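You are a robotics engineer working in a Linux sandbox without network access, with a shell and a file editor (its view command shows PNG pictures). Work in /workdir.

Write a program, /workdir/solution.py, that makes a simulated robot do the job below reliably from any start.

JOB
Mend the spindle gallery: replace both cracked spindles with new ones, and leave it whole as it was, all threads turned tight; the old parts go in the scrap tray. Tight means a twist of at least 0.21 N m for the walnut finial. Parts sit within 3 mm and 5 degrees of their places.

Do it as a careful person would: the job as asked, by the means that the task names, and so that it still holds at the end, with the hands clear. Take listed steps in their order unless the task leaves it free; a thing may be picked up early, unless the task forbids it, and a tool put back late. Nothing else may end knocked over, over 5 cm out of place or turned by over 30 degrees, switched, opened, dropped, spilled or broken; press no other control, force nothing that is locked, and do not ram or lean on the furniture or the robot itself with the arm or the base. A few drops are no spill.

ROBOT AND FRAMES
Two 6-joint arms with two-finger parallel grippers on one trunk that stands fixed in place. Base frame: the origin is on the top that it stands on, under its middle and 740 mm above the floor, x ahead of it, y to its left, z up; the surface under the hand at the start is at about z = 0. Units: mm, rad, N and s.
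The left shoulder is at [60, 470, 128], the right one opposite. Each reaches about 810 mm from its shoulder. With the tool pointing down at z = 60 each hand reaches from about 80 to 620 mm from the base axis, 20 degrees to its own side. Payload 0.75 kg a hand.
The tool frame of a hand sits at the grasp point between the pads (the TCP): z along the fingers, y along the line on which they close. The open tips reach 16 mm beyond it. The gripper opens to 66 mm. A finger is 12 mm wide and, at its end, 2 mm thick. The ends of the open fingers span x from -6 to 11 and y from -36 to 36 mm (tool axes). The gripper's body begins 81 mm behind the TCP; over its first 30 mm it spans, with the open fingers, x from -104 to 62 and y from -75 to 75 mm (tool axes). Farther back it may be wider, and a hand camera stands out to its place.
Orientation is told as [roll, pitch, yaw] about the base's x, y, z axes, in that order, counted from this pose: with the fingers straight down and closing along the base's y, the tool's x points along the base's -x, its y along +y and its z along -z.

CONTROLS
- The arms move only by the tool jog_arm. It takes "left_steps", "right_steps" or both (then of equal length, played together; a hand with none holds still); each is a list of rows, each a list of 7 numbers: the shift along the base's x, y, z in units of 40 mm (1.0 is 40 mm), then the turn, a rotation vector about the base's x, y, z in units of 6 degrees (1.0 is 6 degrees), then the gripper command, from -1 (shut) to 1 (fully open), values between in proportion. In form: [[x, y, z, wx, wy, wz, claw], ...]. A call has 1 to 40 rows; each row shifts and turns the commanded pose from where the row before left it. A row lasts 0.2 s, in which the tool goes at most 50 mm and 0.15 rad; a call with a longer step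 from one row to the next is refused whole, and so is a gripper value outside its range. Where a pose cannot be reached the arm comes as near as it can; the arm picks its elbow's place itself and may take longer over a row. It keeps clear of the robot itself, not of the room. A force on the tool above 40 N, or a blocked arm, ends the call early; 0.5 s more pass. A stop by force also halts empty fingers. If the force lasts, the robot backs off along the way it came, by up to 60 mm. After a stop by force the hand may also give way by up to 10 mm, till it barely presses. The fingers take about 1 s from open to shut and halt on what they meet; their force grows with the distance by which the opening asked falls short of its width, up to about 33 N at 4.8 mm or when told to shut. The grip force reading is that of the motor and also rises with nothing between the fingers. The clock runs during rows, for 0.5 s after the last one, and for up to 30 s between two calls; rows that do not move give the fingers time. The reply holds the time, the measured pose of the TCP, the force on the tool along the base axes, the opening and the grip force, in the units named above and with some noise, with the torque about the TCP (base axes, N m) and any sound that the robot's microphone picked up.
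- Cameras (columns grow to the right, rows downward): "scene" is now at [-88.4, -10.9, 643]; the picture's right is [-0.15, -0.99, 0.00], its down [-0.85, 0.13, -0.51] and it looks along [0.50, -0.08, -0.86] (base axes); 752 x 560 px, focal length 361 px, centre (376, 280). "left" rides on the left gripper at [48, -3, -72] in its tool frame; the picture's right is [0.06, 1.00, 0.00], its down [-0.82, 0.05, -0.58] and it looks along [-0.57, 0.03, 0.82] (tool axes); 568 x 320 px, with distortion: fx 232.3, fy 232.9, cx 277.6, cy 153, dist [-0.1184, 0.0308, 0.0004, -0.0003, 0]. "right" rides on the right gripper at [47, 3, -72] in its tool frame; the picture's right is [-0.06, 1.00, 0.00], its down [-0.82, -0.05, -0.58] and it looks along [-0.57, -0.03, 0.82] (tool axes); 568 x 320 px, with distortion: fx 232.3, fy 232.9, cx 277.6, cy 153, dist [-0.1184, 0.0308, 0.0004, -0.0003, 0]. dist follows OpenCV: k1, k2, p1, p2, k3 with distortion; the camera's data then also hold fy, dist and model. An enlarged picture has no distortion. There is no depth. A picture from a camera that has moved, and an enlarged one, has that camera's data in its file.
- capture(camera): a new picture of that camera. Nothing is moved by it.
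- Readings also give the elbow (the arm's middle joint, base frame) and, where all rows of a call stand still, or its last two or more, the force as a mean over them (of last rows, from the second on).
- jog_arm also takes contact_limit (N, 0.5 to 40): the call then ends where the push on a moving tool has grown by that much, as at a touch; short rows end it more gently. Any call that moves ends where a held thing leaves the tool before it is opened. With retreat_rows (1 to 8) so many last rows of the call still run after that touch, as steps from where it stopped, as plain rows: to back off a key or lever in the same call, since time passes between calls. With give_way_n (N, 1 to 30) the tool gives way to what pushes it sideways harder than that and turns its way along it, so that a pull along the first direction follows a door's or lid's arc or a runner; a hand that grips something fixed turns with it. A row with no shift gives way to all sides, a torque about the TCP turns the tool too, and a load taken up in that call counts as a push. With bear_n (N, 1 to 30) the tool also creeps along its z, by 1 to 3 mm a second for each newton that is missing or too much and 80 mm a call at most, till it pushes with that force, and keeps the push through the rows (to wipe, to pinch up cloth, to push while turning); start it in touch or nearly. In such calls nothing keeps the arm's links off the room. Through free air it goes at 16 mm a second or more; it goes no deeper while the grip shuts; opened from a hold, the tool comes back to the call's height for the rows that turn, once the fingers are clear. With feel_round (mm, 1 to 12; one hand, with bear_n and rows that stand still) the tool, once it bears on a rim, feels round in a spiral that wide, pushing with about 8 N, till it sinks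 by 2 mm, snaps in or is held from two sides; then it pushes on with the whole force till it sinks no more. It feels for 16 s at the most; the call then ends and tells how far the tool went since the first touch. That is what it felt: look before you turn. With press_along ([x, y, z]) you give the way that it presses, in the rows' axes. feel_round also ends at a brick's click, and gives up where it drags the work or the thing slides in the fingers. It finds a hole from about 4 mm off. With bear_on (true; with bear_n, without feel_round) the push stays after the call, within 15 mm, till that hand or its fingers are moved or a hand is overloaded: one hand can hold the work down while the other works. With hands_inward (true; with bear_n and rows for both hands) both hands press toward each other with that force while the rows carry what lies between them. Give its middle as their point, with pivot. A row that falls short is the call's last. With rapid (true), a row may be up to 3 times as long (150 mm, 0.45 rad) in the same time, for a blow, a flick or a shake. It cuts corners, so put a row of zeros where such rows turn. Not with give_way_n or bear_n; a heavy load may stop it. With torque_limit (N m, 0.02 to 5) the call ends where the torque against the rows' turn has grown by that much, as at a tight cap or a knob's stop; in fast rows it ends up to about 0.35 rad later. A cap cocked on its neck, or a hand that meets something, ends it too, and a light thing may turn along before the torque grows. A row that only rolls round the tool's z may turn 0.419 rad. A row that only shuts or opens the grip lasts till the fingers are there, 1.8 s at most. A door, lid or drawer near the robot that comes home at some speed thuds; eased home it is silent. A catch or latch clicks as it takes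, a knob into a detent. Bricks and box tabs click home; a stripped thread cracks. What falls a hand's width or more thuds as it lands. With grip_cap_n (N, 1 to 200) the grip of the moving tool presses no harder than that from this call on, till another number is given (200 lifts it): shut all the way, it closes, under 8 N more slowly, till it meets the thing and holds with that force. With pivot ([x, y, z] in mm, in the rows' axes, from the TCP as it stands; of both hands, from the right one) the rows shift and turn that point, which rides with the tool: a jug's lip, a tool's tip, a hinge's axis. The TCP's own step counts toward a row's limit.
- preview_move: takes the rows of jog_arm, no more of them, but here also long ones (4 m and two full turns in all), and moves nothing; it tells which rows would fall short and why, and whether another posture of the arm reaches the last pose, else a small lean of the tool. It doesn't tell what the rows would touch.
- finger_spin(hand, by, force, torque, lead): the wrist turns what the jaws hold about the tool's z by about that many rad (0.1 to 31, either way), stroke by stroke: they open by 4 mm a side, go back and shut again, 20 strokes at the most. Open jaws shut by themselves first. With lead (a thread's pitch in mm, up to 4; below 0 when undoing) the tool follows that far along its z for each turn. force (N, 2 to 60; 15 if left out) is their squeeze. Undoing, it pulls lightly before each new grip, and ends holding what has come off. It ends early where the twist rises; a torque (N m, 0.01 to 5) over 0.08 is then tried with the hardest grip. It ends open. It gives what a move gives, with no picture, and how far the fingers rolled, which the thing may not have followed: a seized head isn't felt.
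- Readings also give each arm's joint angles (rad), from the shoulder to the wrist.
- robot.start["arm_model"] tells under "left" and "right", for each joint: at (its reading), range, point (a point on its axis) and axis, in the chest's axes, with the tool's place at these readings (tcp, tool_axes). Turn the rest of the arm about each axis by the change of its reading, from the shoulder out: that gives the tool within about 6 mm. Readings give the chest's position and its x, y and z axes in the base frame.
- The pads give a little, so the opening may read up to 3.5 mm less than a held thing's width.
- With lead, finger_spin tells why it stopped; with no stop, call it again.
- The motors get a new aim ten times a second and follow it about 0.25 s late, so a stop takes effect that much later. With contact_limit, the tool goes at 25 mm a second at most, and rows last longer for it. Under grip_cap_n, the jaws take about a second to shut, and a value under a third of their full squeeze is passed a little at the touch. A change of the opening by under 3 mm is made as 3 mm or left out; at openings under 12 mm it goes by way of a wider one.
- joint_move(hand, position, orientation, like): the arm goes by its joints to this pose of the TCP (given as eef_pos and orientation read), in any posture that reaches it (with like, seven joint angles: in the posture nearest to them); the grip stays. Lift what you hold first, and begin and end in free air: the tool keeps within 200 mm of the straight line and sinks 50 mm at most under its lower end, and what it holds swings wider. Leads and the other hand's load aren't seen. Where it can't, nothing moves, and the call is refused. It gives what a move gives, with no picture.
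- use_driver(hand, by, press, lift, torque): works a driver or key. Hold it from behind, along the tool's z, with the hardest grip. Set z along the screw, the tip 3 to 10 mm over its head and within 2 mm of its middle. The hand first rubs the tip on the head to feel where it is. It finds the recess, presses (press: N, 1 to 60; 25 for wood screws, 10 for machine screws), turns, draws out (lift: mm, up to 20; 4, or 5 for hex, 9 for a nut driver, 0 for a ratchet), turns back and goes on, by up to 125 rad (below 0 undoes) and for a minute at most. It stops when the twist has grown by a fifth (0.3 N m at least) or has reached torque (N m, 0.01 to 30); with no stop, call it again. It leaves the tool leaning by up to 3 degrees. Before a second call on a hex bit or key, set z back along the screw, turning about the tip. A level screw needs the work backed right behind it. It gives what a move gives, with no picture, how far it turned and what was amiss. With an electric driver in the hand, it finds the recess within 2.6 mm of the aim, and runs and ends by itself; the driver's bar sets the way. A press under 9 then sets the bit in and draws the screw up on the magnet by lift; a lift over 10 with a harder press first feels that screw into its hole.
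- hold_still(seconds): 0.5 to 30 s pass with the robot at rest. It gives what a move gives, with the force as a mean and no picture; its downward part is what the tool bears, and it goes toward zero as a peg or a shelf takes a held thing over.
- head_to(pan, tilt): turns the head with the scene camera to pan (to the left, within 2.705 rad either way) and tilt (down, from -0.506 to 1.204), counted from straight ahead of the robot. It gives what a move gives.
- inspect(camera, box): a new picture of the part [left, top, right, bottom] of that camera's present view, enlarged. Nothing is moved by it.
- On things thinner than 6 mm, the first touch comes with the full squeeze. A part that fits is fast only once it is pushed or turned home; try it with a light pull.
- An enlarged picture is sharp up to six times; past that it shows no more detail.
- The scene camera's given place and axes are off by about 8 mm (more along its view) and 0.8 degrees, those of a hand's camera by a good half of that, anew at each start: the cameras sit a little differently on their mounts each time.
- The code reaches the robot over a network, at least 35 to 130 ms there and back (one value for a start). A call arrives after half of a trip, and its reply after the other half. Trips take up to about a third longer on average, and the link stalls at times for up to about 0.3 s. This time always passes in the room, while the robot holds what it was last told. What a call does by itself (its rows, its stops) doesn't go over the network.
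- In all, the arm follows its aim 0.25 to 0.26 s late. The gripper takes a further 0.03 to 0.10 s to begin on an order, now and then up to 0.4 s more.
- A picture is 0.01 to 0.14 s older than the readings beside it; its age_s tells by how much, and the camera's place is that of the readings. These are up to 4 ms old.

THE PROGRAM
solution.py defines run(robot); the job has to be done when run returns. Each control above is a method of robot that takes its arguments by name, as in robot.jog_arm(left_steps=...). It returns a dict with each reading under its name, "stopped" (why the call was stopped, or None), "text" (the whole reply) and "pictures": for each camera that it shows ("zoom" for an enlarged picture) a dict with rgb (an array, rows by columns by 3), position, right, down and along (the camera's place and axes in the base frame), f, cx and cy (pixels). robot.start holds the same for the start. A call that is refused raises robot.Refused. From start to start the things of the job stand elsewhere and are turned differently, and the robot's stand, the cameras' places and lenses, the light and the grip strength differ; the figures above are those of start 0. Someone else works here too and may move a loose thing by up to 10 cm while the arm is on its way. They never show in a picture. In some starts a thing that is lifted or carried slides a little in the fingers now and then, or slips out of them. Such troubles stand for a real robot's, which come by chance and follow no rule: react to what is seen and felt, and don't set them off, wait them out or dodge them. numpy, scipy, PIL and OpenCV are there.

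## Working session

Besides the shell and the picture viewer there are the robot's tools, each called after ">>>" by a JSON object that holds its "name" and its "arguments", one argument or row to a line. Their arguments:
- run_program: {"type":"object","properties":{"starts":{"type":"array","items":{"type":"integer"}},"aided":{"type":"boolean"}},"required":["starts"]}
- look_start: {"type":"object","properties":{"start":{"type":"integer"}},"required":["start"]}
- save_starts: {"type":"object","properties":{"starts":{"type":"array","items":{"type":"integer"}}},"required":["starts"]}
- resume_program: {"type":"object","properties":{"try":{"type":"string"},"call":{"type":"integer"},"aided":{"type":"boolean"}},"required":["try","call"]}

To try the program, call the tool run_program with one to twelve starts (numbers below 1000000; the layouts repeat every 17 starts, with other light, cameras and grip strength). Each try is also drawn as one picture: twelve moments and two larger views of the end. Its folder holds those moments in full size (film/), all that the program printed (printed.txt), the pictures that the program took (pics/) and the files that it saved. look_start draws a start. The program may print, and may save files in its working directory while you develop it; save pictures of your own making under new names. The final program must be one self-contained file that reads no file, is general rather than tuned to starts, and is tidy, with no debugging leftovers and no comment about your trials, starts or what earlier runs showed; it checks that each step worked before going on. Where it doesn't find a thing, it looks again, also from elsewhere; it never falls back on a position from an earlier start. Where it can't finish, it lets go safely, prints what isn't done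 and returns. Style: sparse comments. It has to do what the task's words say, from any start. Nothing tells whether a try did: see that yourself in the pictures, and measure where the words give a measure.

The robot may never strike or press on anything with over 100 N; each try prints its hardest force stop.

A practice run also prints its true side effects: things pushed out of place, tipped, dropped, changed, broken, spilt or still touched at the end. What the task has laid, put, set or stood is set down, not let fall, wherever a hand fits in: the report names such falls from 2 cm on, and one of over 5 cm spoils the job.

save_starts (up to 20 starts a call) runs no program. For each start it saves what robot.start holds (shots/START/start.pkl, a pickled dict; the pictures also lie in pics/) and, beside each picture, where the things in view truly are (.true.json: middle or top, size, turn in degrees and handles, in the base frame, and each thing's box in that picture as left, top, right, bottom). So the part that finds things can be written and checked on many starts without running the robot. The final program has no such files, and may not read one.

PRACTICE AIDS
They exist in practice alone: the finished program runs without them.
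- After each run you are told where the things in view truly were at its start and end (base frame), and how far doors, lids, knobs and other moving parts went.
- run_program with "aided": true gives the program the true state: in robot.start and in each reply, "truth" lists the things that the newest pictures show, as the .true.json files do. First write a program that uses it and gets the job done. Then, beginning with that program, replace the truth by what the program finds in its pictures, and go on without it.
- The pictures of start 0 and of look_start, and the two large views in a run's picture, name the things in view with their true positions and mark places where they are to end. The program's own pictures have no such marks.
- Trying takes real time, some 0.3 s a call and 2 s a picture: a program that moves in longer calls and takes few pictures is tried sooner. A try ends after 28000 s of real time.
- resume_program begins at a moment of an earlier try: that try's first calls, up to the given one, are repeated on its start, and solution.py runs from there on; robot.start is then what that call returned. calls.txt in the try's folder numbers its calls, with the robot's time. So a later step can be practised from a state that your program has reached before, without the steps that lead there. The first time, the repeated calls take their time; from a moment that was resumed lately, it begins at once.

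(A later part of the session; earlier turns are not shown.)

>>> {"name": "run_program", "arguments": {
  "starts": [4025,4026,4027,4028,4029,4030,4031,4032,4033,4034,4035,4040]
}}

```text
start 4025: the program ran to its end; ended at 896 s after 421 calls; force stops 0; side effects: none; picture: runs/066_start4025/film.png
truly, at the start (base frame, mm): oak rail base middle [236.0, 65.0, 77.0], turned -162.0 degrees; oak spindle middle [356.0, 103.0, 78.0], turned -162.0 degrees; oak spindle middle [319.0, 358.0, 70.0], turned -107.0 degrees; oak spindle middle [305.0, 310.0, 70.0], turned -107.0 degrees; oak spindle middle [116.0, 26.0, 78.0], turned -162.0 degrees; oak handrail middle [236.0, 65.0, 135.0], turned -162.0 degrees; walnut finial middle [236.0, 65.0, 161.0], turned -162.0 degrees; scrap tray top [268.0, -332.0, 4.0], turned -72.0 degrees; spindle holder middle [378.0, 314.0, 11.0], turned -107.0 degrees; scrap tray middle [268.0, -332.0, 15.0], turned -72.0 degrees; walnut brace middle [371.0, 575.0, 18.0], turned -90.0 degrees; walnut brace middle [333.0, 575.0, 18.0], turned -90.0 degrees; walnut brace middle [295.0, 575.0, 18.0], turned -90.0 degrees; walnut brace middle [257.0, 575.0, 18.0], turned -90.0 degrees; walnut brace middle [219.0, 575.0, 18.0], turned -90.0 degrees; brace holder middle [295.0, 618.0, 7.0], turned -90.0 degrees
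truly, at the end (base frame, mm): oak rail base middle [232.0, 75.0, 77.0], turned -159.0 degrees; oak spindle middle [350.0, 120.0, 78.0], turned -159.0 degrees; oak spindle middle [193.0, 60.0, 78.0], turned 156.0 degrees; oak spindle middle [271.0, 90.0, 78.0], turned -158.0 degrees; oak spindle middle [311.0, 105.0, 78.0], turned -97.0 degrees; oak spindle middle [154.0, 44.0, 78.0], turned -159.0 degrees; oak spindle middle [115.0, 29.0, 78.0], turned -159.0 degrees; oak handrail middle [232.0, 75.0, 135.0], turned -159.0 degrees; walnut finial middle [232.0, 75.0, 161.0], turned 153.0 degrees; cracked spindle middle [263.0, -316.0, 13.0], turned 108.0 degrees; cracked spindle middle [271.0, -347.0, 13.0], turned 108.0 degrees; scrap tray top [268.0, -332.0, 4.0], turned -72.0 degrees; scrap tray middle [268.0, -332.0, 15.0], turned -72.0 degrees; walnut brace middle [295.0, 575.0, 18.0], turned -90.0 degrees; walnut brace middle [333.0, 575.0, 18.0], turned -90.0 degrees; spindle holder middle [378.0, 314.0, 11.0], turned -107.0 degrees

start 4026: the program ran to its end; ended at 1068 s after 506 calls; force stops 0; side effects: none; picture: runs/066_start4026/film.png
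truly, at the start (base frame, mm): oak rail base middle [185.0, 26.0, 77.0], turned -61.0 degrees; oak spindle middle [124.0, 136.0, 78.0], turned -61.0 degrees; oak spindle middle [230.0, 367.0, 70.0], turned -119.0 degrees; oak spindle middle [165.0, 63.0, 78.0], turned -61.0 degrees; oak spindle middle [205.0, 324.0, 70.0], turned -119.0 degrees; oak spindle middle [226.0, -47.0, 78.0], turned -61.0 degrees; oak spindle middle [247.0, -84.0, 78.0], turned -61.0 degrees; oak handrail middle [185.0, 26.0, 135.0], turned -61.0 degrees; walnut finial middle [185.0, 26.0, 161.0], turned -61.0 degrees; cracked spindle middle [145.0, 100.0, 78.0], turned -61.0 degrees; cracked spindle middle [206.0, -10.0, 78.0], turned -61.0 degrees; scrap tray top [303.0, -334.0, 4.0], turned -98.0 degrees; spindle holder middle [278.0, 312.0, 11.0], turned -119.0 degrees; scrap tray middle [303.0, -334.0, 15.0], turned -98.0 degrees; leaflet middle [560.0, -13.0, 133.0], turned -79.0 degrees
truly, at the end (base frame, mm): oak rail base middle [186.0, 34.0, 77.0], turned -63.0 degrees; oak spindle middle [128.0, 146.0, 78.0], turned -62.0 degrees; oak spindle middle [147.0, 109.0, 78.0], turned 71.0 degrees; oak spindle middle [166.0, 72.0, 78.0], turned -63.0 degrees; oak spindle middle [205.0, -3.0, 78.0], turned 168.0 degrees; oak spindle middle [224.0, -40.0, 78.0], turned -62.0 degrees; oak spindle middle [243.0, -78.0, 78.0], turned -62.0 degrees; oak handrail middle [185.0, 34.0, 135.0], turned -63.0 degrees; walnut finial middle [186.0, 34.0, 161.0], turned 83.0 degrees; cracked spindle middle [304.0, -323.0, 13.0], turned -98.0 degrees; cracked spindle middle [300.0, -362.0, 13.0], turned -98.0 degrees; scrap tray top [303.0, -334.0, 4.0], turned -98.0 degrees; scrap tray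 middle [303.0, -334.0, 15.0], turned -98.0 degrees; walnut brace middle [295.0, 575.0, 18.0], turned -90.0 degrees; walnut brace middle [333.0, 575.0, 18.0], turned -90.0 degrees; spindle holder middle [278.0, 312.0, 11.0], turned -119.0 degrees
TROUBLE 306 take_rail Trouble('the handrail is not where it was')

start 4027: the program ran to its end; ended at 1066 s after 485 calls; force stops 0; side effects: none; picture: runs/066_start4027/film.png
truly, at the start (base frame, mm): oak rail base middle [418.0, 9.0, 77.0], turned -71.0 degrees; oak spindle middle [377.0, 128.0, 78.0], turned -71.0 degrees; oak spindle middle [186.0, 267.0, 70.0], turned -62.0 degrees; oak spindle middle [404.0, 49.0, 78.0], turned -71.0 degrees; oak spindle middle [209.0, 222.0, 70.0], turned -62.0 degrees; oak spindle middle [445.0, -70.0, 78.0], turned -71.0 degrees; oak spindle middle [459.0, -110.0, 78.0], turned -71.0 degrees; oak handrail middle [418.0, 9.0, 135.0], turned -71.0 degrees; walnut finial middle [418.0, 9.0, 161.0], turned -71.0 degrees; cracked spindle middle [391.0, 89.0, 78.0], turned -71.0 degrees; cracked spindle middle [431.0, -30.0, 78.0], turned -71.0 degrees; scrap tray top [348.0, -312.0, 4.0], turned -76.0 degrees; spindle holder middle [259.0, 276.0, 11.0], turned -62.0 degrees; scrap tray middle [348.0, -312.0, 15.0], turned -76.0 degrees; leaflet middle [632.0, 58.0, 133.0], turned -89.0 degrees
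truly, at the end (base frame, mm): oak rail base middle [399.0, 27.0, 77.0], turned -71.0 degrees; oak spindle middle [357.0, 146.0, 78.0], turned -71.0 degrees; oak spindle middle [413.0, -12.0, 78.0], turned -67.0 degrees; oak spindle middle [385.0, 67.0, 78.0], turned -71.0 degrees; oak spindle middle [371.0, 107.0, 78.0], turned -64.0 degrees; oak spindle middle [427.0, -52.0, 78.0], turned -71.0 degrees; oak spindle middle [441.0, -92.0, 78.0], turned -71.0 degrees; oak handrail middle [399.0, 27.0, 135.0], turned -71.0 degrees; walnut finial middle [399.0, 27.0, 161.0], turned 21.0 degrees; cracked spindle middle [343.0, -295.0, 13.0], turned 105.0 degrees; cracked spindle middle [354.0, -327.0, 13.0], turned 104.0 degrees; scrap tray top [348.0, -312.0, 4.0], turned -76.0 degrees; walnut brace middle [333.0, 575.0, 18.0], turned -90.0 degrees; walnut brace middle [295.0, 575.0, 18.0], turned -90.0 degrees; scrap tray middle [348.0, -312.0, 15.0], turned -76.0 degrees; walnut brace middle [371.0, 575.0, 18.0], turned -90.0 degrees

start 4028: the program ran to its end; ended at 992 s after 460 calls; force stops 0; side effects: none; picture: runs/066_start4028/film.png
truly, at the start (base frame, mm): oak rail base middle [198.0, 6.0, 77.0], turned -62.0 degrees; oak spindle middle [138.0, 117.0, 78.0], turned -62.0 degrees; oak spindle middle [248.0, 274.0, 70.0], turned -98.0 degrees; oak spindle middle [178.0, 43.0, 78.0], turned -62.0 degrees; oak spindle middle [241.0, 225.0, 70.0], turned -98.0 degrees; oak spindle middle [237.0, -68.0, 78.0], turned -62.0 degrees; oak spindle middle [257.0, -105.0, 78.0], turned -62.0 degrees; oak handrail middle [198.0, 6.0, 135.0], turned -62.0 degrees; walnut finial middle [198.0, 6.0, 161.0], turned -62.0 degrees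; cracked spindle middle [158.0, 80.0, 78.0], turned -62.0 degrees; cracked spindle middle [218.0, -31.0, 78.0], turned -62.0 degrees; scrap tray top [222.0, -311.0, 4.0], turned -113.0 degrees; spindle holder middle [313.0, 240.0, 11.0], turned -98.0 degrees; scrap tray middle [222.0, -311.0, 15.0], turned -113.0 degrees; leaflet middle [579.0, -7.0, 133.0], turned -88.0 degrees
truly, at the end (base frame, mm): oak rail base middle [196.0, 20.0, 77.0], turned -61.0 degrees; oak spindle middle [135.0, 130.0, 78.0], turned -61.0 degrees; oak spindle middle [216.0, -17.0, 78.0], turned -165.0 degrees; oak spindle middle [176.0, 57.0, 78.0], turned -61.0 degrees; oak spindle middle [155.0, 93.0, 78.0], turned 95.0 degrees; oak spindle middle [237.0, -53.0, 78.0], turned -61.0 degrees; oak spindle middle [257.0, -90.0, 78.0], turned -61.0 degrees; oak handrail middle [196.0, 20.0, 135.0], turned -61.0 degrees; walnut finial middle [196.0, 20.0, 161.0], turned 25.0 degrees; cracked spindle middle [214.0, -330.0, 13.0], turned -113.0 degrees; cracked spindle middle [229.0, -296.0, 13.0], turned -113.0 degrees; scrap tray top [222.0, -311.0, 4.0], turned -113.0 degrees; walnut brace middle [333.0, 575.0, 18.0], turned -90.0 degrees; walnut brace middle [295.0, 575.0, 18.0], turned -90.0 degrees; walnut brace middle [371.0, 575.0, 18.0], turned -90.0 degrees; walnut brace middle [257.0, 575.0, 18.0], turned -90.0 degrees
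TROUBLE 301 take_rail Trouble('the handrail is not where it was')

start 4029: the program ran to its end; ended at 921 s after 422 calls; force stops 0; side effects: none; picture: runs/066_start4029/film.png
truly, at the start (base frame, mm): oak rail base middle [258.0, -34.0, 77.0], turned -51.0 degrees; oak spindle middle [178.0, 64.0, 78.0], turned -51.0 degrees; oak spindle middle [205.0, 232.0, 70.0], turned -90.0 degrees; oak spindle middle [231.0, -1.0, 78.0], turned -51.0 degrees; oak spindle middle [205.0, 182.0, 70.0], turned -90.0 degrees; oak spindle middle [311.0, -99.0, 78.0], turned -51.0 degrees; oak spindle middle [337.0, -132.0, 78.0], turned -51.0 degrees; oak handrail middle [258.0, -34.0, 135.0], turned -51.0 degrees; walnut finial middle [258.0, -34.0, 161.0], turned -51.0 degrees; cracked spindle middle [205.0, 31.0, 78.0], turned -51.0 degrees; cracked spindle middle [284.0, -66.0, 78.0], turned -51.0 degrees; scrap tray top [319.0, -339.0, 4.0], turned -102.0 degrees; spindle holder middle [274.0, 207.0, 11.0], turned -90.0 degrees; leaflet middle [571.0, 58.0, 133.0], turned -106.0 degrees; scrap tray middle [319.0, -339.0, 15.0], turned -102.0 degrees
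truly, at the end (base frame, mm): oak rail base middle [250.0, -45.0, 77.0], turned -50.0 degrees; oak spindle middle [169.0, 51.0, 78.0], turned -50.0 degrees; oak spindle middle [277.0, -77.0, 78.0], turned -80.0 degrees; oak spindle middle [223.0, -13.0, 78.0], turned -50.0 degrees; oak spindle middle [196.0, 19.0, 78.0], turned -96.0 degrees; oak spindle middle [304.0, -109.0, 78.0], turned -50.0 degrees; oak spindle middle [331.0, -141.0, 78.0], turned -50.0 degrees; oak handrail middle [250.0, -45.0, 135.0], turned -50.0 degrees; walnut finial middle [250.0, -45.0, 161.0], turned -33.0 degrees; cracked spindle middle [327.0, -306.0, 13.0], turned -101.0 degrees; cracked spindle middle [316.0, -355.0, 13.0], turned -101.0 degrees; scrap tray top [319.0, -339.0, 4.0], turned -102.0 degrees; scrap tray middle [319.0, -339.0, 15.0], turned -102.0 degrees; walnut brace middle [333.0, 575.0, 18.0], turned -90.0 degrees; walnut brace middle [295.0, 575.0, 18.0], turned -90.0 degrees; walnut brace middle [371.0, 575.0, 18.0], turned -90.0 degrees

start 4030: the program ran to its end; ended at 1019 s after 470 calls; force stops 0; side effects: none; picture: runs/066_start4030/film.png
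truly, at the start (base frame, mm): oak rail base middle [323.0, -38.0, 77.0], turned -128.0 degrees; oak spindle middle [401.0, 62.0, 78.0], turned -128.0 degrees; oak spindle middle [280.0, 292.0, 70.0], turned -99.0 degrees; oak spindle middle [349.0, -5.0, 78.0], turned -128.0 degrees; oak spindle middle [272.0, 243.0, 70.0], turned -99.0 degrees; oak spindle middle [271.0, -104.0, 78.0], turned -128.0 degrees; oak spindle middle [245.0, -137.0, 78.0], turned -128.0 degrees; oak handrail middle [323.0, -38.0, 135.0], turned -128.0 degrees; walnut finial middle [323.0, -38.0, 161.0], turned -128.0 degrees; cracked spindle middle [375.0, 29.0, 78.0], turned -128.0 degrees; cracked spindle middle [297.0, -71.0, 78.0], turned -128.0 degrees; scrap tray top [300.0, -309.0, 4.0], turned -120.0 degrees; spindle holder middle [344.0, 256.0, 11.0], turned -99.0 degrees; scrap tray middle [300.0, -309.0, 15.0], turned -120.0 degrees; leaflet middle [621.0, -6.0, 133.0], turned -88.0 degrees
truly, at the end (base frame, mm): oak rail base middle [310.0, -49.0, 77.0], turned -133.0 degrees; oak spindle middle [396.0, 44.0, 78.0], turned -133.0 degrees; oak spindle middle [282.0, -80.0, 78.0], turned 173.0 degrees; oak spindle middle [339.0, -18.0, 78.0], turned -133.0 degrees; oak spindle middle [367.0, 13.0, 78.0], turned -140.0 degrees; oak spindle middle [253.0, -111.0, 78.0], turned -133.0 degrees; oak spindle middle [225.0, -142.0, 78.0], turned -133.0 degrees; oak handrail middle [310.0, -49.0, 135.0], turned -133.0 degrees; walnut finial middle [310.0, -49.0, 161.0], turned 130.0 degrees; cracked spindle middle [313.0, -288.0, 13.0], turned -120.0 degrees; cracked spindle middle [291.0, -324.0, 13.0], turned -120.0 degrees; scrap tray top [300.0, -309.0, 4.0], turned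 -120.0 degrees; scrap tray middle [300.0, -309.0, 15.0], turned -120.0 degrees; walnut brace middle [333.0, 575.0, 18.0], turned -90.0 degrees; walnut brace middle [295.0, 575.0, 18.0], turned -90.0 degrees; walnut brace middle [371.0, 575.0, 18.0], turned -90.0 degrees

start 4031: the program ran to its end; ended at 231 s after 84 calls; force stops 0; side effects: none; picture: runs/066_start4031/film.png
truly, at the start (base frame, mm): oak rail base middle [260.0, 6.0, 77.0], turned -104.0 degrees; oak spindle middle [291.0, 128.0, 78.0], turned -104.0 degrees; oak spindle middle [188.0, 293.0, 70.0], turned -64.0 degrees; oak spindle middle [270.0, 46.0, 78.0], turned -104.0 degrees; oak spindle middle [209.0, 248.0, 70.0], turned -64.0 degrees; oak spindle middle [240.0, -76.0, 78.0], turned -104.0 degrees; oak spindle middle [230.0, -117.0, 78.0], turned -104.0 degrees; oak handrail middle [260.0, 6.0, 135.0], turned -104.0 degrees; walnut finial middle [260.0, 6.0, 161.0], turned -104.0 degrees; cracked spindle middle [280.0, 87.0, 78.0], turned -104.0 degrees; cracked spindle middle [250.0, -35.0, 78.0], turned -104.0 degrees; scrap tray top [202.0, -301.0, 4.0], turned -97.0 degrees; spindle holder middle [261.0, 300.0, 11.0], turned -64.0 degrees; leaflet middle [538.0, -33.0, 133.0], turned -81.0 degrees; scrap tray middle [202.0, -301.0, 15.0], turned -97.0 degrees
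truly, at the end (base frame, mm): oak rail base middle [260.0, 6.0, 77.0], turned -104.0 degrees; oak spindle middle [291.0, 128.0, 78.0], turned -104.0 degrees; oak spindle middle [188.0, 293.0, 70.0], turned -64.0 degrees; oak spindle middle [270.0, 46.0, 78.0], turned -104.0 degrees; oak spindle middle [209.0, 248.0, 70.0], turned -64.0 degrees; oak spindle middle [240.0, -76.0, 78.0], turned -104.0 degrees; oak spindle middle [230.0, -117.0, 78.0], turned -104.0 degrees; oak handrail middle [260.0, 6.0, 135.0], turned -104.0 degrees; walnut finial middle [260.0, 6.0, 161.0], turned -104.0 degrees; cracked spindle middle [280.0, 87.0, 78.0], turned -104.0 degrees; cracked spindle middle [250.0, -35.0, 78.0], turned -104.0 degrees; scrap tray top [202.0, -301.0, 4.0], turned -97.0 degrees; walnut brace middle [333.0, 575.0, 18.0], turned -90.0 degrees; walnut brace middle [371.0, 575.0, 18.0], turned -90.0 degrees; walnut brace middle [295.0, 575.0, 18.0], turned -90.0 degrees; spindle holder middle [261.0, 300.0, 11.0], turned -64.0 degrees
TROUBLE 17 unscrew Trouble('the finial is not where it was')
TROUBLE 25 unscrew Trouble('the finial is not where it was')
TROUBLE 34 unscrew Trouble('the finial is not where it was')
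TROUBLE 42 unscrew Trouble('the finial is not where it was')
TROUBLE 50 unscrew Trouble('the finial is not where it was')
TROUBLE 58 unscrew Trouble('the finial is not where it was')
TROUBLE 66 unscrew Trouble('the finial is not where it was')
TROUBLE 74 unscrew Trouble('the finial is not where it was')
TROUBLE 82 unscrew Trouble('the finial is not where it was')
GIVING UP ['2 cracked spindle(s) not in the scrap tray', 'new spindles not in the gallery', 'finial not screwe

start 4032: the program ran to its end; ended at 1041 s after 499 calls; force stops 0; side effects: none; picture: runs/066_start4032/film.png
truly, at the start (base frame, mm): oak rail base middle [284.0, 63.0, 77.0], turned -62.0 degrees; oak spindle middle [226.0, 174.0, 78.0], turned -62.0 degrees; oak spindle middle [134.0, 346.0, 70.0], turned -82.0 degrees; oak spindle middle [265.0, 100.0, 78.0], turned -62.0 degrees; oak spindle middle [140.0, 296.0, 70.0], turned -82.0 degrees; oak spindle middle [323.0, -12.0, 78.0], turned -62.0 degrees; oak spindle middle [343.0, -49.0, 78.0], turned -62.0 degrees; oak handrail middle [284.0, 63.0, 135.0], turned -62.0 degrees; walnut finial middle [284.0, 63.0, 161.0], turned -62.0 degrees; cracked spindle middle [245.0, 137.0, 78.0], turned -62.0 degrees; cracked spindle middle [304.0, 26.0, 78.0], turned -62.0 degrees; scrap tray top [228.0, -263.0, 4.0], turned -112.0 degrees; spindle holder middle [206.0, 330.0, 11.0], turned -82.0 degrees; scrap tray middle [228.0, -263.0, 15.0], turned -112.0 degrees; leaflet middle [525.0, -5.0, 133.0], turned -88.0 degrees
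truly, at the end (base frame, mm): oak rail base middle [282.0, 73.0, 77.0], turned -62.0 degrees; oak spindle middle [222.0, 184.0, 78.0], turned -62.0 degrees; oak spindle middle [242.0, 147.0, 78.0], turned 33.0 degrees; oak spindle middle [262.0, 110.0, 78.0], turned -62.0 degrees; oak spindle middle [301.0, 36.0, 78.0], turned -80.0 degrees; oak spindle middle [321.0, -1.0, 78.0], turned -62.0 degrees; oak spindle middle [341.0, -38.0, 78.0], turned -62.0 degrees; oak handrail middle [282.0, 73.0, 135.0], turned 118.0 degrees; walnut finial middle [282.0, 73.0, 161.0], turned 92.0 degrees; cracked spindle middle [222.0, -279.0, 13.0], turned -112.0 degrees; cracked spindle middle [234.0, -250.0, 13.0], turned -112.0 degrees; scrap tray top [228.0, -263.0, 4.0], turned -112.0 degrees; spindle holder middle [205.0, 330.0, 11.0], turned -83.0 degrees; walnut brace middle [271.0, 625.0, 18.0], turned -90.0 degrees; walnut brace middle [233.0, 625.0, 18.0], turned -90.0 degrees; scrap tray middle [228.0, -263.0, 15.0], turned -112.0 degrees
TROUBLE 321 take_rail Trouble('the left hand has lost its load')
LOST handrail [390.44 288.6   23.12] [389.57 286.03  42.21]

start 4033: the program ran to its end; ended at 947 s after 422 calls; force stops 0; side effects: none; picture: runs/066_start4033/film.png
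truly, at the start (base frame, mm): oak rail base middle [196.0, 45.0, 77.0], turned -78.0 degrees; oak spindle middle [170.0, 168.0, 78.0], turned -78.0 degrees; oak spindle middle [141.0, 349.0, 70.0], turned -82.0 degrees; oak spindle middle [187.0, 86.0, 78.0], turned -78.0 degrees; oak spindle middle [147.0, 299.0, 70.0], turned -82.0 degrees; oak spindle middle [214.0, -37.0, 78.0], turned -78.0 degrees; oak spindle middle [223.0, -78.0, 78.0], turned -78.0 degrees; oak handrail middle [196.0, 45.0, 135.0], turned -78.0 degrees; walnut finial middle [196.0, 45.0, 161.0], turned -78.0 degrees; cracked spindle middle [178.0, 127.0, 78.0], turned -78.0 degrees; cracked spindle middle [205.0, 4.0, 78.0], turned -78.0 degrees; scrap tray top [157.0, -280.0, 4.0], turned -128.0 degrees; spindle holder middle [212.0, 333.0, 11.0], turned -82.0 degrees; scrap tray middle [157.0, -280.0, 15.0], turned -128.0 degrees; leaflet middle [451.0, 20.0, 133.0], turned -86.0 degrees; walnut brace middle [283.0, 575.0, 18.0], turned -90.0 degrees
truly, at the end (base frame, mm): oak rail base middle [190.0, 56.0, 77.0], turned -78.0 degrees; oak spindle middle [165.0, 179.0, 78.0], turned -78.0 degrees; oak spindle middle [199.0, 15.0, 78.0], turned 11.0 degrees; oak spindle middle [182.0, 97.0, 78.0], turned -78.0 degrees; oak spindle middle [174.0, 138.0, 78.0], turned -83.0 degrees; oak spindle middle [207.0, -27.0, 78.0], turned -78.0 degrees; oak spindle middle [216.0, -68.0, 78.0], turned -78.0 degrees; oak handrail middle [190.0, 55.0, 135.0], turned -79.0 degrees; walnut finial middle [190.0, 56.0, 161.0], turned -105.0 degrees; cracked spindle middle [145.0, -295.0, 13.0], turned -128.0 degrees; cracked spindle middle [163.0, -270.0, 13.0], turned 52.0 degrees; scrap tray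 top [154.0, -282.0, 4.0], turned -128.0 degrees; walnut brace middle [321.0, 575.0, 18.0], turned -90.0 degrees; walnut brace middle [283.0, 575.0, 18.0], turned -90.0 degrees; spindle holder middle [212.0, 334.0, 11.0], turned -83.0 degrees; walnut brace middle [245.0, 575.0, 18.0], turned -90.0 degrees

start 4034: the program ran to its end; ended at 928 s after 435 calls; force stops 0; side effects: none; picture: runs/066_start4034/film.png
truly, at the start (base frame, mm): oak rail base middle [353.0, 62.0, 77.0], turned -54.0 degrees; oak spindle middle [278.0, 163.0, 78.0], turned -54.0 degrees; oak spindle middle [276.0, 348.0, 70.0], turned -94.0 degrees; oak spindle middle [328.0, 96.0, 78.0], turned -54.0 degrees; oak spindle middle [273.0, 298.0, 70.0], turned -94.0 degrees; oak spindle middle [403.0, -5.0, 78.0], turned -54.0 degrees; oak spindle middle [428.0, -39.0, 78.0], turned -54.0 degrees; oak handrail middle [353.0, 62.0, 135.0], turned -54.0 degrees; walnut finial middle [353.0, 62.0, 161.0], turned -54.0 degrees; cracked spindle middle [303.0, 130.0, 78.0], turned -54.0 degrees; cracked spindle middle [378.0, 28.0, 78.0], turned -54.0 degrees; scrap tray top [218.0, -299.0, 4.0], turned -106.0 degrees; spindle holder middle [343.0, 318.0, 11.0], turned -94.0 degrees; scrap tray middle [218.0, -299.0, 15.0], turned -106.0 degrees; leaflet middle [614.0, 58.0, 133.0], turned -89.0 degrees; walnut brace middle [333.0, 575.0, 18.0], turned -90.0 degrees
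truly, at the end (base frame, mm): oak rail base middle [351.0, 72.0, 77.0], turned -56.0 degrees; oak spindle middle [280.0, 176.0, 78.0], turned -56.0 degrees; oak spindle middle [375.0, 37.0, 78.0], turned -162.0 degrees; oak spindle middle [327.0, 107.0, 78.0], turned -56.0 degrees; oak spindle middle [304.0, 141.0, 78.0], turned -166.0 degrees; oak spindle middle [399.0, 3.0, 78.0], turned -56.0 degrees; oak spindle middle [422.0, -32.0, 78.0], turned -56.0 degrees; oak handrail middle [351.0, 72.0, 135.0], turned -56.0 degrees; walnut finial middle [351.0, 72.0, 161.0], turned 103.0 degrees; cracked spindle middle [221.0, -285.0, 13.0], turned -106.0 degrees; cracked spindle middle [210.0, -317.0, 13.0], turned -106.0 degrees; scrap tray top [218.0, -299.0, 4.0], turned -106.0 degrees; spindle holder middle [343.0, 318.0, 11.0], turned -94.0 degrees; walnut brace middle [295.0, 575.0, 18.0], turned -90.0 degrees; walnut brace middle [333.0, 575.0, 18.0], turned -90.0 degrees; walnut brace middle [257.0, 575.0, 18.0], turned -90.0 degrees

start 4035: the program ran to its end; ended at 1033 s after 488 calls; force stops 0; side effects: none; picture: runs/066_start4035/film.png
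truly, at the start (base frame, mm): oak rail base middle [241.0, -19.0, 77.0], turned -57.0 degrees; oak spindle middle [172.0, 87.0, 78.0], turned -57.0 degrees; oak spindle middle [164.0, 265.0, 70.0], turned -67.0 degrees; oak spindle middle [218.0, 16.0, 78.0], turned -57.0 degrees; oak spindle middle [184.0, 219.0, 70.0], turned -67.0 degrees; oak spindle middle [287.0, -89.0, 78.0], turned -57.0 degrees; oak spindle middle [311.0, -124.0, 78.0], turned -57.0 degrees; oak handrail middle [241.0, -19.0, 135.0], turned -57.0 degrees; walnut finial middle [241.0, -19.0, 161.0], turned -57.0 degrees; cracked spindle middle [195.0, 51.0, 78.0], turned -57.0 degrees; cracked spindle middle [264.0, -54.0, 78.0], turned -57.0 degrees; scrap tray top [215.0, -306.0, 4.0], turned -79.0 degrees; spindle holder middle [237.0, 270.0, 11.0], turned -67.0 degrees; leaflet middle [575.0, 121.0, 133.0], turned -102.0 degrees; scrap tray middle [215.0, -306.0, 15.0], turned -79.0 degrees
truly, at the end (base frame, mm): oak rail base middle [241.0, -19.0, 77.0], turned -57.0 degrees; oak spindle middle [173.0, 87.0, 78.0], turned -57.0 degrees; oak spindle middle [264.0, -54.0, 78.0], turned -72.0 degrees; oak spindle middle [218.0, 16.0, 78.0], turned -57.0 degrees; oak spindle middle [196.0, 52.0, 78.0], turned -75.0 degrees; oak spindle middle [286.0, -90.0, 78.0], turned -58.0 degrees; oak spindle middle [309.0, -125.0, 78.0], turned -58.0 degrees; oak handrail middle [241.0, -19.0, 135.0], turned -57.0 degrees; walnut finial middle [241.0, -19.0, 161.0], turned -108.0 degrees; cracked spindle middle [218.0, -320.0, 13.0], turned -78.0 degrees; cracked spindle middle [211.0, -285.0, 13.0], turned -79.0 degrees; scrap tray top [215.0, -306.0, 4.0], turned -79.0 degrees; walnut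 brace middle [333.0, 575.0, 18.0], turned -90.0 degrees; walnut brace middle [295.0, 575.0, 18.0], turned -90.0 degrees; walnut brace middle [371.0, 575.0, 18.0], turned -90.0 degrees; walnut brace middle [257.0, 575.0, 18.0], turned -90.0 degrees

start 4040: the program ran to its end; ended at 1046 s after 482 calls; force stops 0; side effects: none; picture: runs/066_start4040/film.png
truly, at the start (base frame, mm): oak rail base middle [193.0, -35.0, 77.0], turned -110.0 degrees; oak spindle middle [237.0, 83.0, 78.0], turned -110.0 degrees; oak spindle middle [215.0, 290.0, 70.0], turned -54.0 degrees; oak spindle middle [208.0, 4.0, 78.0], turned -110.0 degrees; oak spindle middle [244.0, 249.0, 70.0], turned -54.0 degrees; oak spindle middle [164.0, -114.0, 78.0], turned -110.0 degrees; oak spindle middle [149.0, -153.0, 78.0], turned -110.0 degrees; oak handrail middle [193.0, -35.0, 135.0], turned -110.0 degrees; walnut finial middle [193.0, -35.0, 161.0], turned -110.0 degrees; cracked spindle middle [222.0, 44.0, 78.0], turned -110.0 degrees; cracked spindle middle [178.0, -74.0, 78.0], turned -110.0 degrees; scrap tray top [283.0, -315.0, 4.0], turned -57.0 degrees; scrap tray middle [283.0, -315.0, 15.0], turned -57.0 degrees; leaflet middle [550.0, 91.0, 133.0], turned -99.0 degrees; spindle holder middle [285.0, 310.0, 11.0], turned -54.0 degrees
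truly, at the end (base frame, mm): oak rail base middle [195.0, -6.0, 77.0], turned -112.0 degrees; oak spindle middle [242.0, 111.0, 78.0], turned -112.0 degrees; oak spindle middle [179.0, -45.0, 78.0], turned -122.0 degrees; oak spindle middle [211.0, 33.0, 78.0], turned -112.0 degrees; oak spindle middle [226.0, 72.0, 78.0], turned -77.0 degrees; oak spindle middle [163.0, -83.0, 78.0], turned -112.0 degrees; oak spindle middle [147.0, -122.0, 78.0], turned -112.0 degrees; oak handrail middle [195.0, -6.0, 135.0], turned -112.0 degrees; walnut finial middle [195.0, -6.0, 161.0], turned -122.0 degrees; cracked spindle middle [271.0, -304.0, 13.0], turned 123.0 degrees; cracked spindle middle [292.0, -325.0, 13.0], turned 124.0 degrees; scrap tray top [283.0, -315.0, 4.0], turned -57.0 degrees; scrap tray middle [283.0, -315.0, 15.0], turned -57.0 degrees; spindle holder middle [285.0, 310.0, 11.0], turned -54.0 degrees; walnut brace middle [321.0, 575.0, 18.0], turned -90.0 degrees; walnut brace middle [283.0, 575.0, 18.0], turned -90.0 degrees
```

```bash
cd /workdir; ls runs/066_start4031 | head -50; head -c 6000 runs/066_start4031/log.txt; wc -l src/*.py
```

```text
calls.txt
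ck_000_take_stock.pkl
ck_005_survey.pkl
ck_010_unscrew.pkl
ck_017_take_stock.pkl
ck_020_unscrew.pkl
ck_025_take_stock.pkl
ck_028_unscrew.pkl
ck_034_take_stock.pkl
ck_037_unscrew.pkl
ck_042_take_stock.pkl
ck_045_unscrew.pkl
ck_050_take_stock.pkl
ck_053_unscrew.pkl
ck_058_take_stock.pkl
ck_061_unscrew.pkl
ck_066_take_stock.pkl
ck_069_unscrew.pkl
ck_074_take_stock.pkl
ck_077_unscrew.pkl
film
film.png
fit001_0.jpg
fit002_0.jpg
fit003_0.jpg
fit004_0.jpg
fit005_0.jpg
fit006_0.jpg
fit007_0.jpg
fit008_0.jpg
fit009_0.jpg
fit010_0.jpg
fit011_0.jpg
fit012_0.jpg
fit013_0.jpg
fit014_0.jpg
fit015_0.jpg
fit016_0.jpg
fit017_0.jpg
fit018_0.jpg
fit019_0.jpg
fit020_0.jpg
fit021_0.jpg
fit022_0.jpg
fit023_0.jpg
fit024_0.jpg
fit025_0.jpg
fit026_0.jpg
fit027_0.jpg
fit028_0.jpg
  fit 1 ['left '] fingers 113/0.99 z 1.7
  fit 2 ['right'] fingers 120/1.00 z 0.5
STEP take_stock 0
CHECKPOINT 000_take_stock call 0
  fit 3 ['scene'] finial 24/0.92 gallery 96/0.96 handrai 105/1.00 spindle 191/0.91 z 1.5
  fit 4 ['scene'] finial 24/0.92 gallery 97/0.97 handrai 105/1.00 spindle 192/0.92 z 1.5
     guess gallery [251.09  22.94   0.  ] 418 0.95 450
  fit 5 ['scene'] holder 136/0.91 z 0.3
  fit 6 ['scene'] holder 136/0.91 z 0.0
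     guess holder [248.16 317.61   0.  ] 136 0.91 150
  fit 7 ['scene'] scrap t 82/0.80 z 0.6
  fit 8 ['scene'] scrap t 82/0.80 z 0.3
     guess scrap tray [ 194.54 -282.15    0.  ] 82 0.80 102
  fit 9 ['scene'] scrap t 83/0.81 z 1.5
  fit 10 ['scene'] scrap t 83/0.81 z 0.3
     guess scrap tray [ 194.55 -282.09    0.  ] 83 0.81 102
  fit 11 ['scene'] leaflet 245/1.00 z 1.1
  fit 12 ['scene'] leaflet 245/1.00 z 0.6
     guess leaflet [525.57 -13.51   0.  ] 245 1.00 247
STEP survey 5
CHECKPOINT 005_survey call 5
  fit 13 ['scenez'] finial 98/0.96 gallery 340/0.90 handrai 400/1.00 spindle 600/0.96 z 1.7
  fit 14 ['scenez'] holder 324/0.87 z 0.7
   spares [0.98 0.98 0.07 0.11 0.02 0.04 0.01 0.01]
  fit 15 ['scenez'] holder 311/1.00 spindle 391/0.98 z 0.6
  fit 16 ['right'] finial 14/0.47 gallery 85/0.89 handrai 88/0.71 spindle 83/0.78 z 2.0
   agree 0 gall 85/0.89
STEP unscrew 10
CHECKPOINT 010_unscrew call 10
  fit 17 ['left '] finial 30/0.68 gallery 22/0.42 handrai 75/0.84 spindle 0/0.00 z 2.1
   agree 0 fini 30/0.68
  fit 18 ['left '] finial 13/0.19 gallery 15/0.24 handrai 52/0.45 spindle 21/0.47 z 3.3
  fit 19 ['left '] finial 23/0.33 gallery 13/0.21 handrai 85/0.71 spindle 12/0.27 z 1.1
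  fit 20 ['left '] finial 24/0.35 gallery 17/0.28 handrai 86/0.72 spindle 13/0.30 z 0.7
Trouble: the finial is not where it was
TROUBLE 17 unscrew Trouble('the finial is not where it was')
Traceback (most recent call last):
  File "solution.py", line 2319, in work
    step(*arguments)
    ~~~~^^^^^^^^^^^^
  File "solution.py", line 1929, in unscrew
    self.regrip(arm, 0.0, PAD_MIDDLE)
    ~~~~~~~~~~~^^^^^^^^^^^^^^^^^^^^^^
  File "solution.py", line 1881, in regrip
    self.reach_for(arm, self.finial, lambda: self.finial_grasp(arm, 0.0, offset), 55)
    ~~~~~~~~~~~~~~^^^^^^^^^^^^^^^^^^^^^^^^^^^^^^^^^^^^^^^^^^^^^^^^^^^^^^^^^^^^^^^^^^^
  File "solution.py", line 1512, in reach_for
    self.find(arm, thing)
    ~~~~~~~~~^^^^^^^^^^^^
  File "solution.py", line 1323, in find
    raise Trouble(f"the {thing.name} is not where it was")
<run_path>.Trouble: the finial is not where it was

STEP take_stock 17
CHECKPOINT 017_take_stock call 17
  fit 21 ['scene'] finial 24/0.92 gallery 99/0.97 handrai 105/1.00 spindle 187/0.89 z 0.0
  fit 22 ['scene'] holder 117/1.00 spindle 124/0.96 z 0.0
  fit 23 ['scene'] scrap t 80/0.78 z 0.1
  fit 24 ['scene'] leaflet 245/0.99 z 0.1
STEP unscrew 20
CHECKPOINT 020_unscrew call 20
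  fit 25 ['left '] finial 25/0.56 gallery 14/0.27 handrai 61/0.67 spindle 6/0.33 z 0.9
   agree 0 fini 25/0.56
  fit 26 ['left '] finial 25/0.56 gallery 15/0.30 handrai 61/0.67 spindle 5/0.33 z 0.7
   agree 4 fini 25/0.56
  fit 27 ['left '] finial 25/0.56 gallery 16/0.32 handrai 65/0.71 spindle 4/0.27 z 0.7
   agree 9 fini 25/0.56
  fit 28 ['left '] finial 28/0.40 gallery 22/0.35 handrai 45/0.39 spindle 20/0.48 z 4.0
  fit 29 ['left '] finial 27/0.39 gallery 14/0.23 handrai 82/0.69 spindle 12/0.30 z 1.3
  fit 30 ['left '] finial 26/0.38 gallery 13/0.21 handrai 78/0.66 spindle 12/0.32 z 1.1
Trouble: the finial is not where it was
TROUBLE 25 unscrew Trouble('the finial is not where it was')
Traceback (most recent call last):
  File "solution.py", line 2319, in work
    step(*arguments)
    ~~~~^^^^^^^^^^^^
  File "solution.py", line 1929, in unscrew
    self.regrip(arm, 0.0, PAD_MIDDLE)
    ~~~~~~~~~~~^^^^^^^^^^^^^^^^^^^^^^
  File "solution.py", line 1881, in regrip
    self.reach_for(arm, self.finial, lambda: self.finial_grasp(arm, 0.0, offset), 55)
    ~~~~~~~~~~~~~~^^^^^^^^^^^^^^^^^^^^^^^^^^^^^^^^^^^^^^^^^^^^^^^^^^^^^^^^^^^^^^^^^^^
  File "solution.py", line 1512, in reach_for
    self.find(arm, thing)
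    ~~~~~~~~~^^^^^^^^^^^^
  File "solution.py", line 1323, in find
    raise Trouble(f"the {thing.name} is not where it was")
<run_path>.Trouble: the finial is not where it was

STEP take_stock 25
CHECKPOINT 025_take_stock call 25
  fit 31 ['scene'] finial 24/0.92 gallery 100/0.98 handrai 105/1.00 spindle 187/0.89 z 0.0
  fit 32 ['scene'] holder 117/1.00 spindle 124/0.96 z 0.0
  fit 33 ['scene'] scrap t 82/0.80 z 0.1
  fit 34 ['scene'] leaflet 245/0.99 z 0.1
STEP unscrew 28
CHECKPOINT 028_unscrew call 28
  fit 35 ['left '] finial 26/0.58 gallery 18/0.37 handrai 61/0.68 spindle 8/0.67 z 0.4
   agree 0 fini 26/0.58
  fit 36 ['left '] finial 25/0.56 gallery 17/0.35 handrai 60/0.67 spindle 6/0.67 z 0.3
   agree 4 fini 25/0.56
  fit 37 ['left '] finial 25/0.56 gallery 19/0.39 handrai 61/0.68 spindle 6/0.67 z 0.4
   agree 9 fini 25/0.56
  fit 38 ['left '] finial 16/0.23 gallery 8/0.13 handrai 44/0.37 spindle 19/0.45 z 3.8
  fit 39 ['left '] finial 29/0.41 gallery 16/0.26 handrai 81/0.68 spindle 14/0.34 z 1.4
  fit 40 ['left '] finial 29/0.41 gallery 16/0.26 handrai 83/0.69 spindle 14/0.34 z 1.1
Trouble: the finial is not where it was
TROUBLE 34 unscrew Trouble('the finial is not where it was')
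Traceback (most recent call last):
  File "solution.py", line 2319, in work
    step(*arguments)
    ~~~~^^^^^^^^^^^^
  File "solution.py", line 1929, in unscrew
    self.regrip(arm, 0.0, PAD_MIDDLE)
    ~~~~~~~~~~~^^^^^^^^^^^^^^^^^^^^^^
  File "solution.py", line 1881, in regrip
    self.reach_for(arm, self.finial, lambda: self.finial_grasp(arm, 0.0, offset), 55)
    ~~~~~~~~~~~~~~^^^^^^^^^^^^^^^^^^^^^^^^^^^^^^^^^^^^^^^^^^^^^^^^^^^^^^^^^^^^^^^^^^^
  File "solution.py", line 1512, in reach_for
    self.find(arm, thing)
    ~~~~~~~~~^^^^^^^^^^^^
  File "solution.py", line 1323, in find
    raise Trouble(f"the {thing.name} is not where it was")
<run_path>.Trouble: the finial is not wher    78 src/a2_parts.py
   249 src/a_geom.py
   424 src/b_vision.py
   289 src/c_arm.py
   193 src/d2_seek.py
   226 src/d_find.py
   199 src/e_hand.py
   677 src/f_job.py
  2335 total
```

```bash
cd /workdir; cat src/d2_seek.py
```

```text
# ---------------------------------------------------------------- finding

LYING = pose(R=turn([0, np.pi / 2, 0]))
QUARTERS = np.array([(200, 250, 0), (200, -250, 0), (420, 150, 0), (420, -150, 0)], float)


class Finder(Bench):
    """Measuring things where they should be, and searching for them where they are not."""

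    def __init__(self, robot):
        super().__init__(robot)
        self.first = self.plain = self.news = None
        self.bare = 0

    def overview(self):
        """A picture of the whole bench, with what has changed since the first one and what has been seen bare."""
        self.plain = self.view()
        self.first = self.first or self.plain
        self.news = self.plain.changed(self.first)
        self.bare = np.maximum(self.bare, 255 * self.plain.tint("grey")).astype(np.uint8)

    def look(self, arm, thing, zoom=None, more=()):
        """Measure a thing, and what the hand holds, with the hand's camera."""
        views = [self.view(arm)] + ([] if zoom is None else [self.view(arm, zoom)]) + list(more)
        return self.measure(arm, thing, views)

    def measure(self, arm, thing, views):
        root, held = thing.chain()[-1], self.held(arm)
        things = [t for t in self.group(root) if t.shapes and t not in held] + held
        wanted = [thing] if thing is self.tray else self.group(thing)
        start, best, most = self.belief.save(), None, 0
        for slack in (0, 4, 9):
            if root in self.placed:
                self.belief.loosen(root, flat(0.3 + slack, 0.1 + slack / 2))
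            if slack:
                self.belief.loosen(arm.hand, np.eye(6) * 0.006 ** 2)
                for part in things:
                    if isinstance(part.parent, Hand):
                        self.belief.loosen(part, in_fingers(part, slack, 1.2 * slack, 0.5))
                    elif part.parent is self.tray:
                        self.belief.loosen(part, flat(slack, slack / 2))
            fit = self.fit(views, things, 0.5)
            fit and print("   agree", slack, *["%s %d/%.2f" % (t.name[:4], *fit.support(t)) for t in [thing] + held])  #D
            if fit and fit.agrees(*wanted) and all(map(fit.agrees, held)) and fit.hits.sum() > 1.08 * most:
                best, most = self.belief.save(), fit.hits.sum()
                self.last = slack, fit  #D
                if fit.agrees(*wanted, least=0.75):
                    break
            self.belief.restore(start)
        self.belief.restore(best or start)
        return best is not None

    def find(self, arm, thing, zoom=None, more=()):
        if not self.look(arm, thing, zoom, more):
            raise Trouble(f"the {thing.name} is not where it was")

    def check_hold(self, arm, part, shift, tilt):
        """Measure how a part sits in the fingers, from the hand and from the side."""
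        self.belief.loosen(part, in_fingers(part, shift, tilt, 0.5))
        self.find(arm, part, more=[self.view(around=self.surroundings(part))])

    def surroundings(self, part):
        return (apply(part.world, surface(part))[:, None] + grid((-25, 25), (-25, 25), [0.0])).reshape(-1, 3)

    def hover(self, P, height, swing=0.0, arms=None):
        """Bring a hand's camera to where it sees most of these points from that high. Gives the arm."""
        target = P.mean(0)
        things = [t for t in self.things() if t.distance(target[None])[0] > 0 and t is not self.stand]

        def tool(arm, yaw, lean):
            T = tool_pose([0, 0, 0], yaw, lean)
            C = T @ arm.lens
            return shifted(T, target - C[:3, 3] + C[:3, 2] * height / C[2, 2])

        def unseen(option):
            C = tool(*option) @ option[0].lens
            uv = option[0].whole.pixel(apply(inv(C), P))
            return round(4 * (hidden(P, C[:3, 3], things) | ~option[0].whole.sees(uv, 25)).mean())

        def elbow_in_front(option):
            q = option[0].solve(tool(*option))
            return q is not None and q[1] > -BACKWARD_LIMIT

        for arm in arms or sorted(self.arms, key=lambda a: np.linalg.norm(a.shoulder - target) + 100 * len(self.held(a))):
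            options = [(arm, yaw, lean * DEG) for yaw in turns(arm.azimuth(target) + swing, 30) for lean in (-15, 0, 15)]
            with contextlib.suppress(OutOfReach):
                option = self.choose(arm, filter(elbow_in_front, sorted(options, key=unseen)), tool, OPEN_WIDTH, (), 0, 30)
                self.park(self.other(arm))
                self.travel(arm, tool(*option))
                if not self.held(arm):
                    arm.grip(OPEN_WIDTH)
                return arm
        return None

    def views_of(self, P):
        """Pictures of some points: from the scene camera, then from a hand on ever new sides."""
        self.park(*self.arms)
        yield self.view(around=P)
        for swing in (0.0, 1.5, -1.5):
            if arm := self.hover(P, 320, swing):
                yield self.view(arm)

    def may_be_new(self, P):
        """Whether the scene camera sees a change at these points since the work began, or cannot tell."""
        uv = self.plain.project(P)
        return (self.plain.read(self.news, uv) > 0.5) | ~self.plain.sees(uv) | hidden(P, self.eye.at, self.things()[1:])

    def guesses(self, thing, view, centres):
        """Poses in which a view may show a thing that stands on the bench, or a part that has fallen."""
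        yaws = yaw_of(thing.T) + np.arange(-90, 90, 180 if thing is self.finial else 4) * DEG
        tint = view.tint(thing.colour)
        if thing is self.leaflet:
            centres, yaws = grid(np.arange(380, 760, 8.0), np.arange(-250, 250, 8.0), [0.0]), np.arange(-135, -45, 3) * DEG
        if thing not in self.parts:
            top = (300, 32, RAIL_TOP) if self.rail.parent is thing else (300, 44, BASE_TOP)
            patch = {self.base: rectangle(*top), self.holder: rectangle(184, 96, HOLDER_TOP),
                     self.tray: rectangle(130, 190, 30), self.leaflet: LEAFLET_FACE}[thing]
            return sweep(view, patch, tint, [(yaw, centres, centres[:, 2]) for yaw in yaws])
        rests = {"handrail": [((300, 32, 18), pose()), ((300, 18, 32), rolled(self.rail, np.pi / 2))],
                 "spindle": [((96, 15, 9.5), LYING)], "finial": [((28, 28, 16.5), pose())]}[thing.name]
        heights, places = height_map([t for t in self.things() if t is not thing]), []
        centres = centres[view.sees(view.project(centres), -100)]
        for yaw in yaws:
            c, slope = resting(heights, centres, yaw, rests[0][0][0] * (thing is not self.finial))
            keep = c[:, 2] < 150
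            keep[keep] = self.may_be_new(c[keep] + 12 * UP)
            places.append((yaw, c[keep], slope[keep]))
        poses = [T @ on_bench(thing, rest) for size, rest in rests for T in sweep(view, rectangle(*size), tint, places, 8)]
        return [way for T in poses[:4] for way in self.ways_up(thing, T)] if thing is self.finial else poses

    def ways_up(self, part, T):
        """The poses of a part that look much like this one."""
        if part is self.finial:
            ways = [pose()] + [pose(yaw=a) @ LYING for a in turns(0, 45)]
            return [shifted(way, apply(T, middle(part))) @ pose(-middle(part)) for way in ways]
        return [T @ rolled(part, k * np.pi / 2) for k in range(4 if part is self.rail else 1)]

    def slack(self, thing):
        """How far a thing may be from a guess at its pose. A fallen part may lie on another one, or lean on it."""
        if thing not in self.parts:
            return flat(12, 4)
        return spread(8, 0, 15, 8) if thing is self.finial else spread(8, 6, 4, 8)

    def unexplained(self, view, thing):
        return view.without([t for t in self.things() if thing not in t.chain() and t is not self.stand])

    def examine(self, part):
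        """Look at a stray part from close by, and settle which way up it lies. Tells whether it is there."""
        arm = self.hover(apply(part.world, surface(part)), 270 if part is self.rail else 190)
        views = [self.unexplained(self.view(a, self.surroundings(part)), part) for a in [arm] * bool(arm) + [None]]
        return self.best_fit(part, views, self.ways_up(part, part.T), self.slack(part) / 3)

    def still_there(self, thing, view):
        saved = self.belief.save()
        self.belief.loosen(thing, flat(4, 2))
        fit = self.fit([view], self.group(thing), 0.7 if thing is self.tray else 0.8)
        if fit and fit.agrees(thing):
            return True
        self.belief.restore(saved)
        return False

    def locate(self, thing):
        """Find a loose thing: where it was, else near there, else anywhere on the bench. Tells whether it did."""
        last, known, small = thing.T, thing in self.placed, thing in self.parts
        centres = grid(np.arange(20, 640, 5.0), np.arange(-470, 470, 5.0), [0.0])
        centres = centres[np.min([np.linalg.norm(centres - arm.shoulder, axis=1) for arm in self.arms], axis=0) < 680]
        views = [] if small else [self.plain]
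        if thing is not self.leaflet:
            square = grid((-170, 170), (-170, 170), [0.0])
            places = [thing.at * [1, 1, 0]] * (known or small) + list(QUARTERS)
            views = itertools.chain(views, *(self.views_of(p + square) for p in places))
        for view in views:
            thing.T = last
            if known and self.still_there(thing, view):
                return True
            if thing is self.tray:
                self.parts = [p for p in self.parts if p.parent is not thing]
            view = self.unexplained(view, thing)
            fallen = [shifted(last, -UP * h) for h in np.arange(0, last[2, 3] + 8, 15.0)] * (known or small)
            if self.best_fit(thing, [view], fallen + self.guesses(thing, view, centres), self.slack(thing)):
                self.forget(thing)
                self.placed = self.placed + [thing]
                say("   located", thing.name, last[:3, 3], thing.at, "%.0f %.0f" % (yaw_of(last) / DEG, yaw_of(thing.T) / DEG)) if known or small else None  #D
                if not small or self.examine(thing):
                    self.strays = self.strays + [thing] * small
                    return True
                self.forget(thing)
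                known = False
                centres = centres[np.linalg.norm((centres - apply(thing.T, middle(thing)))[:, :2], axis=1) > 25]
        thing.T = last
        return False
```

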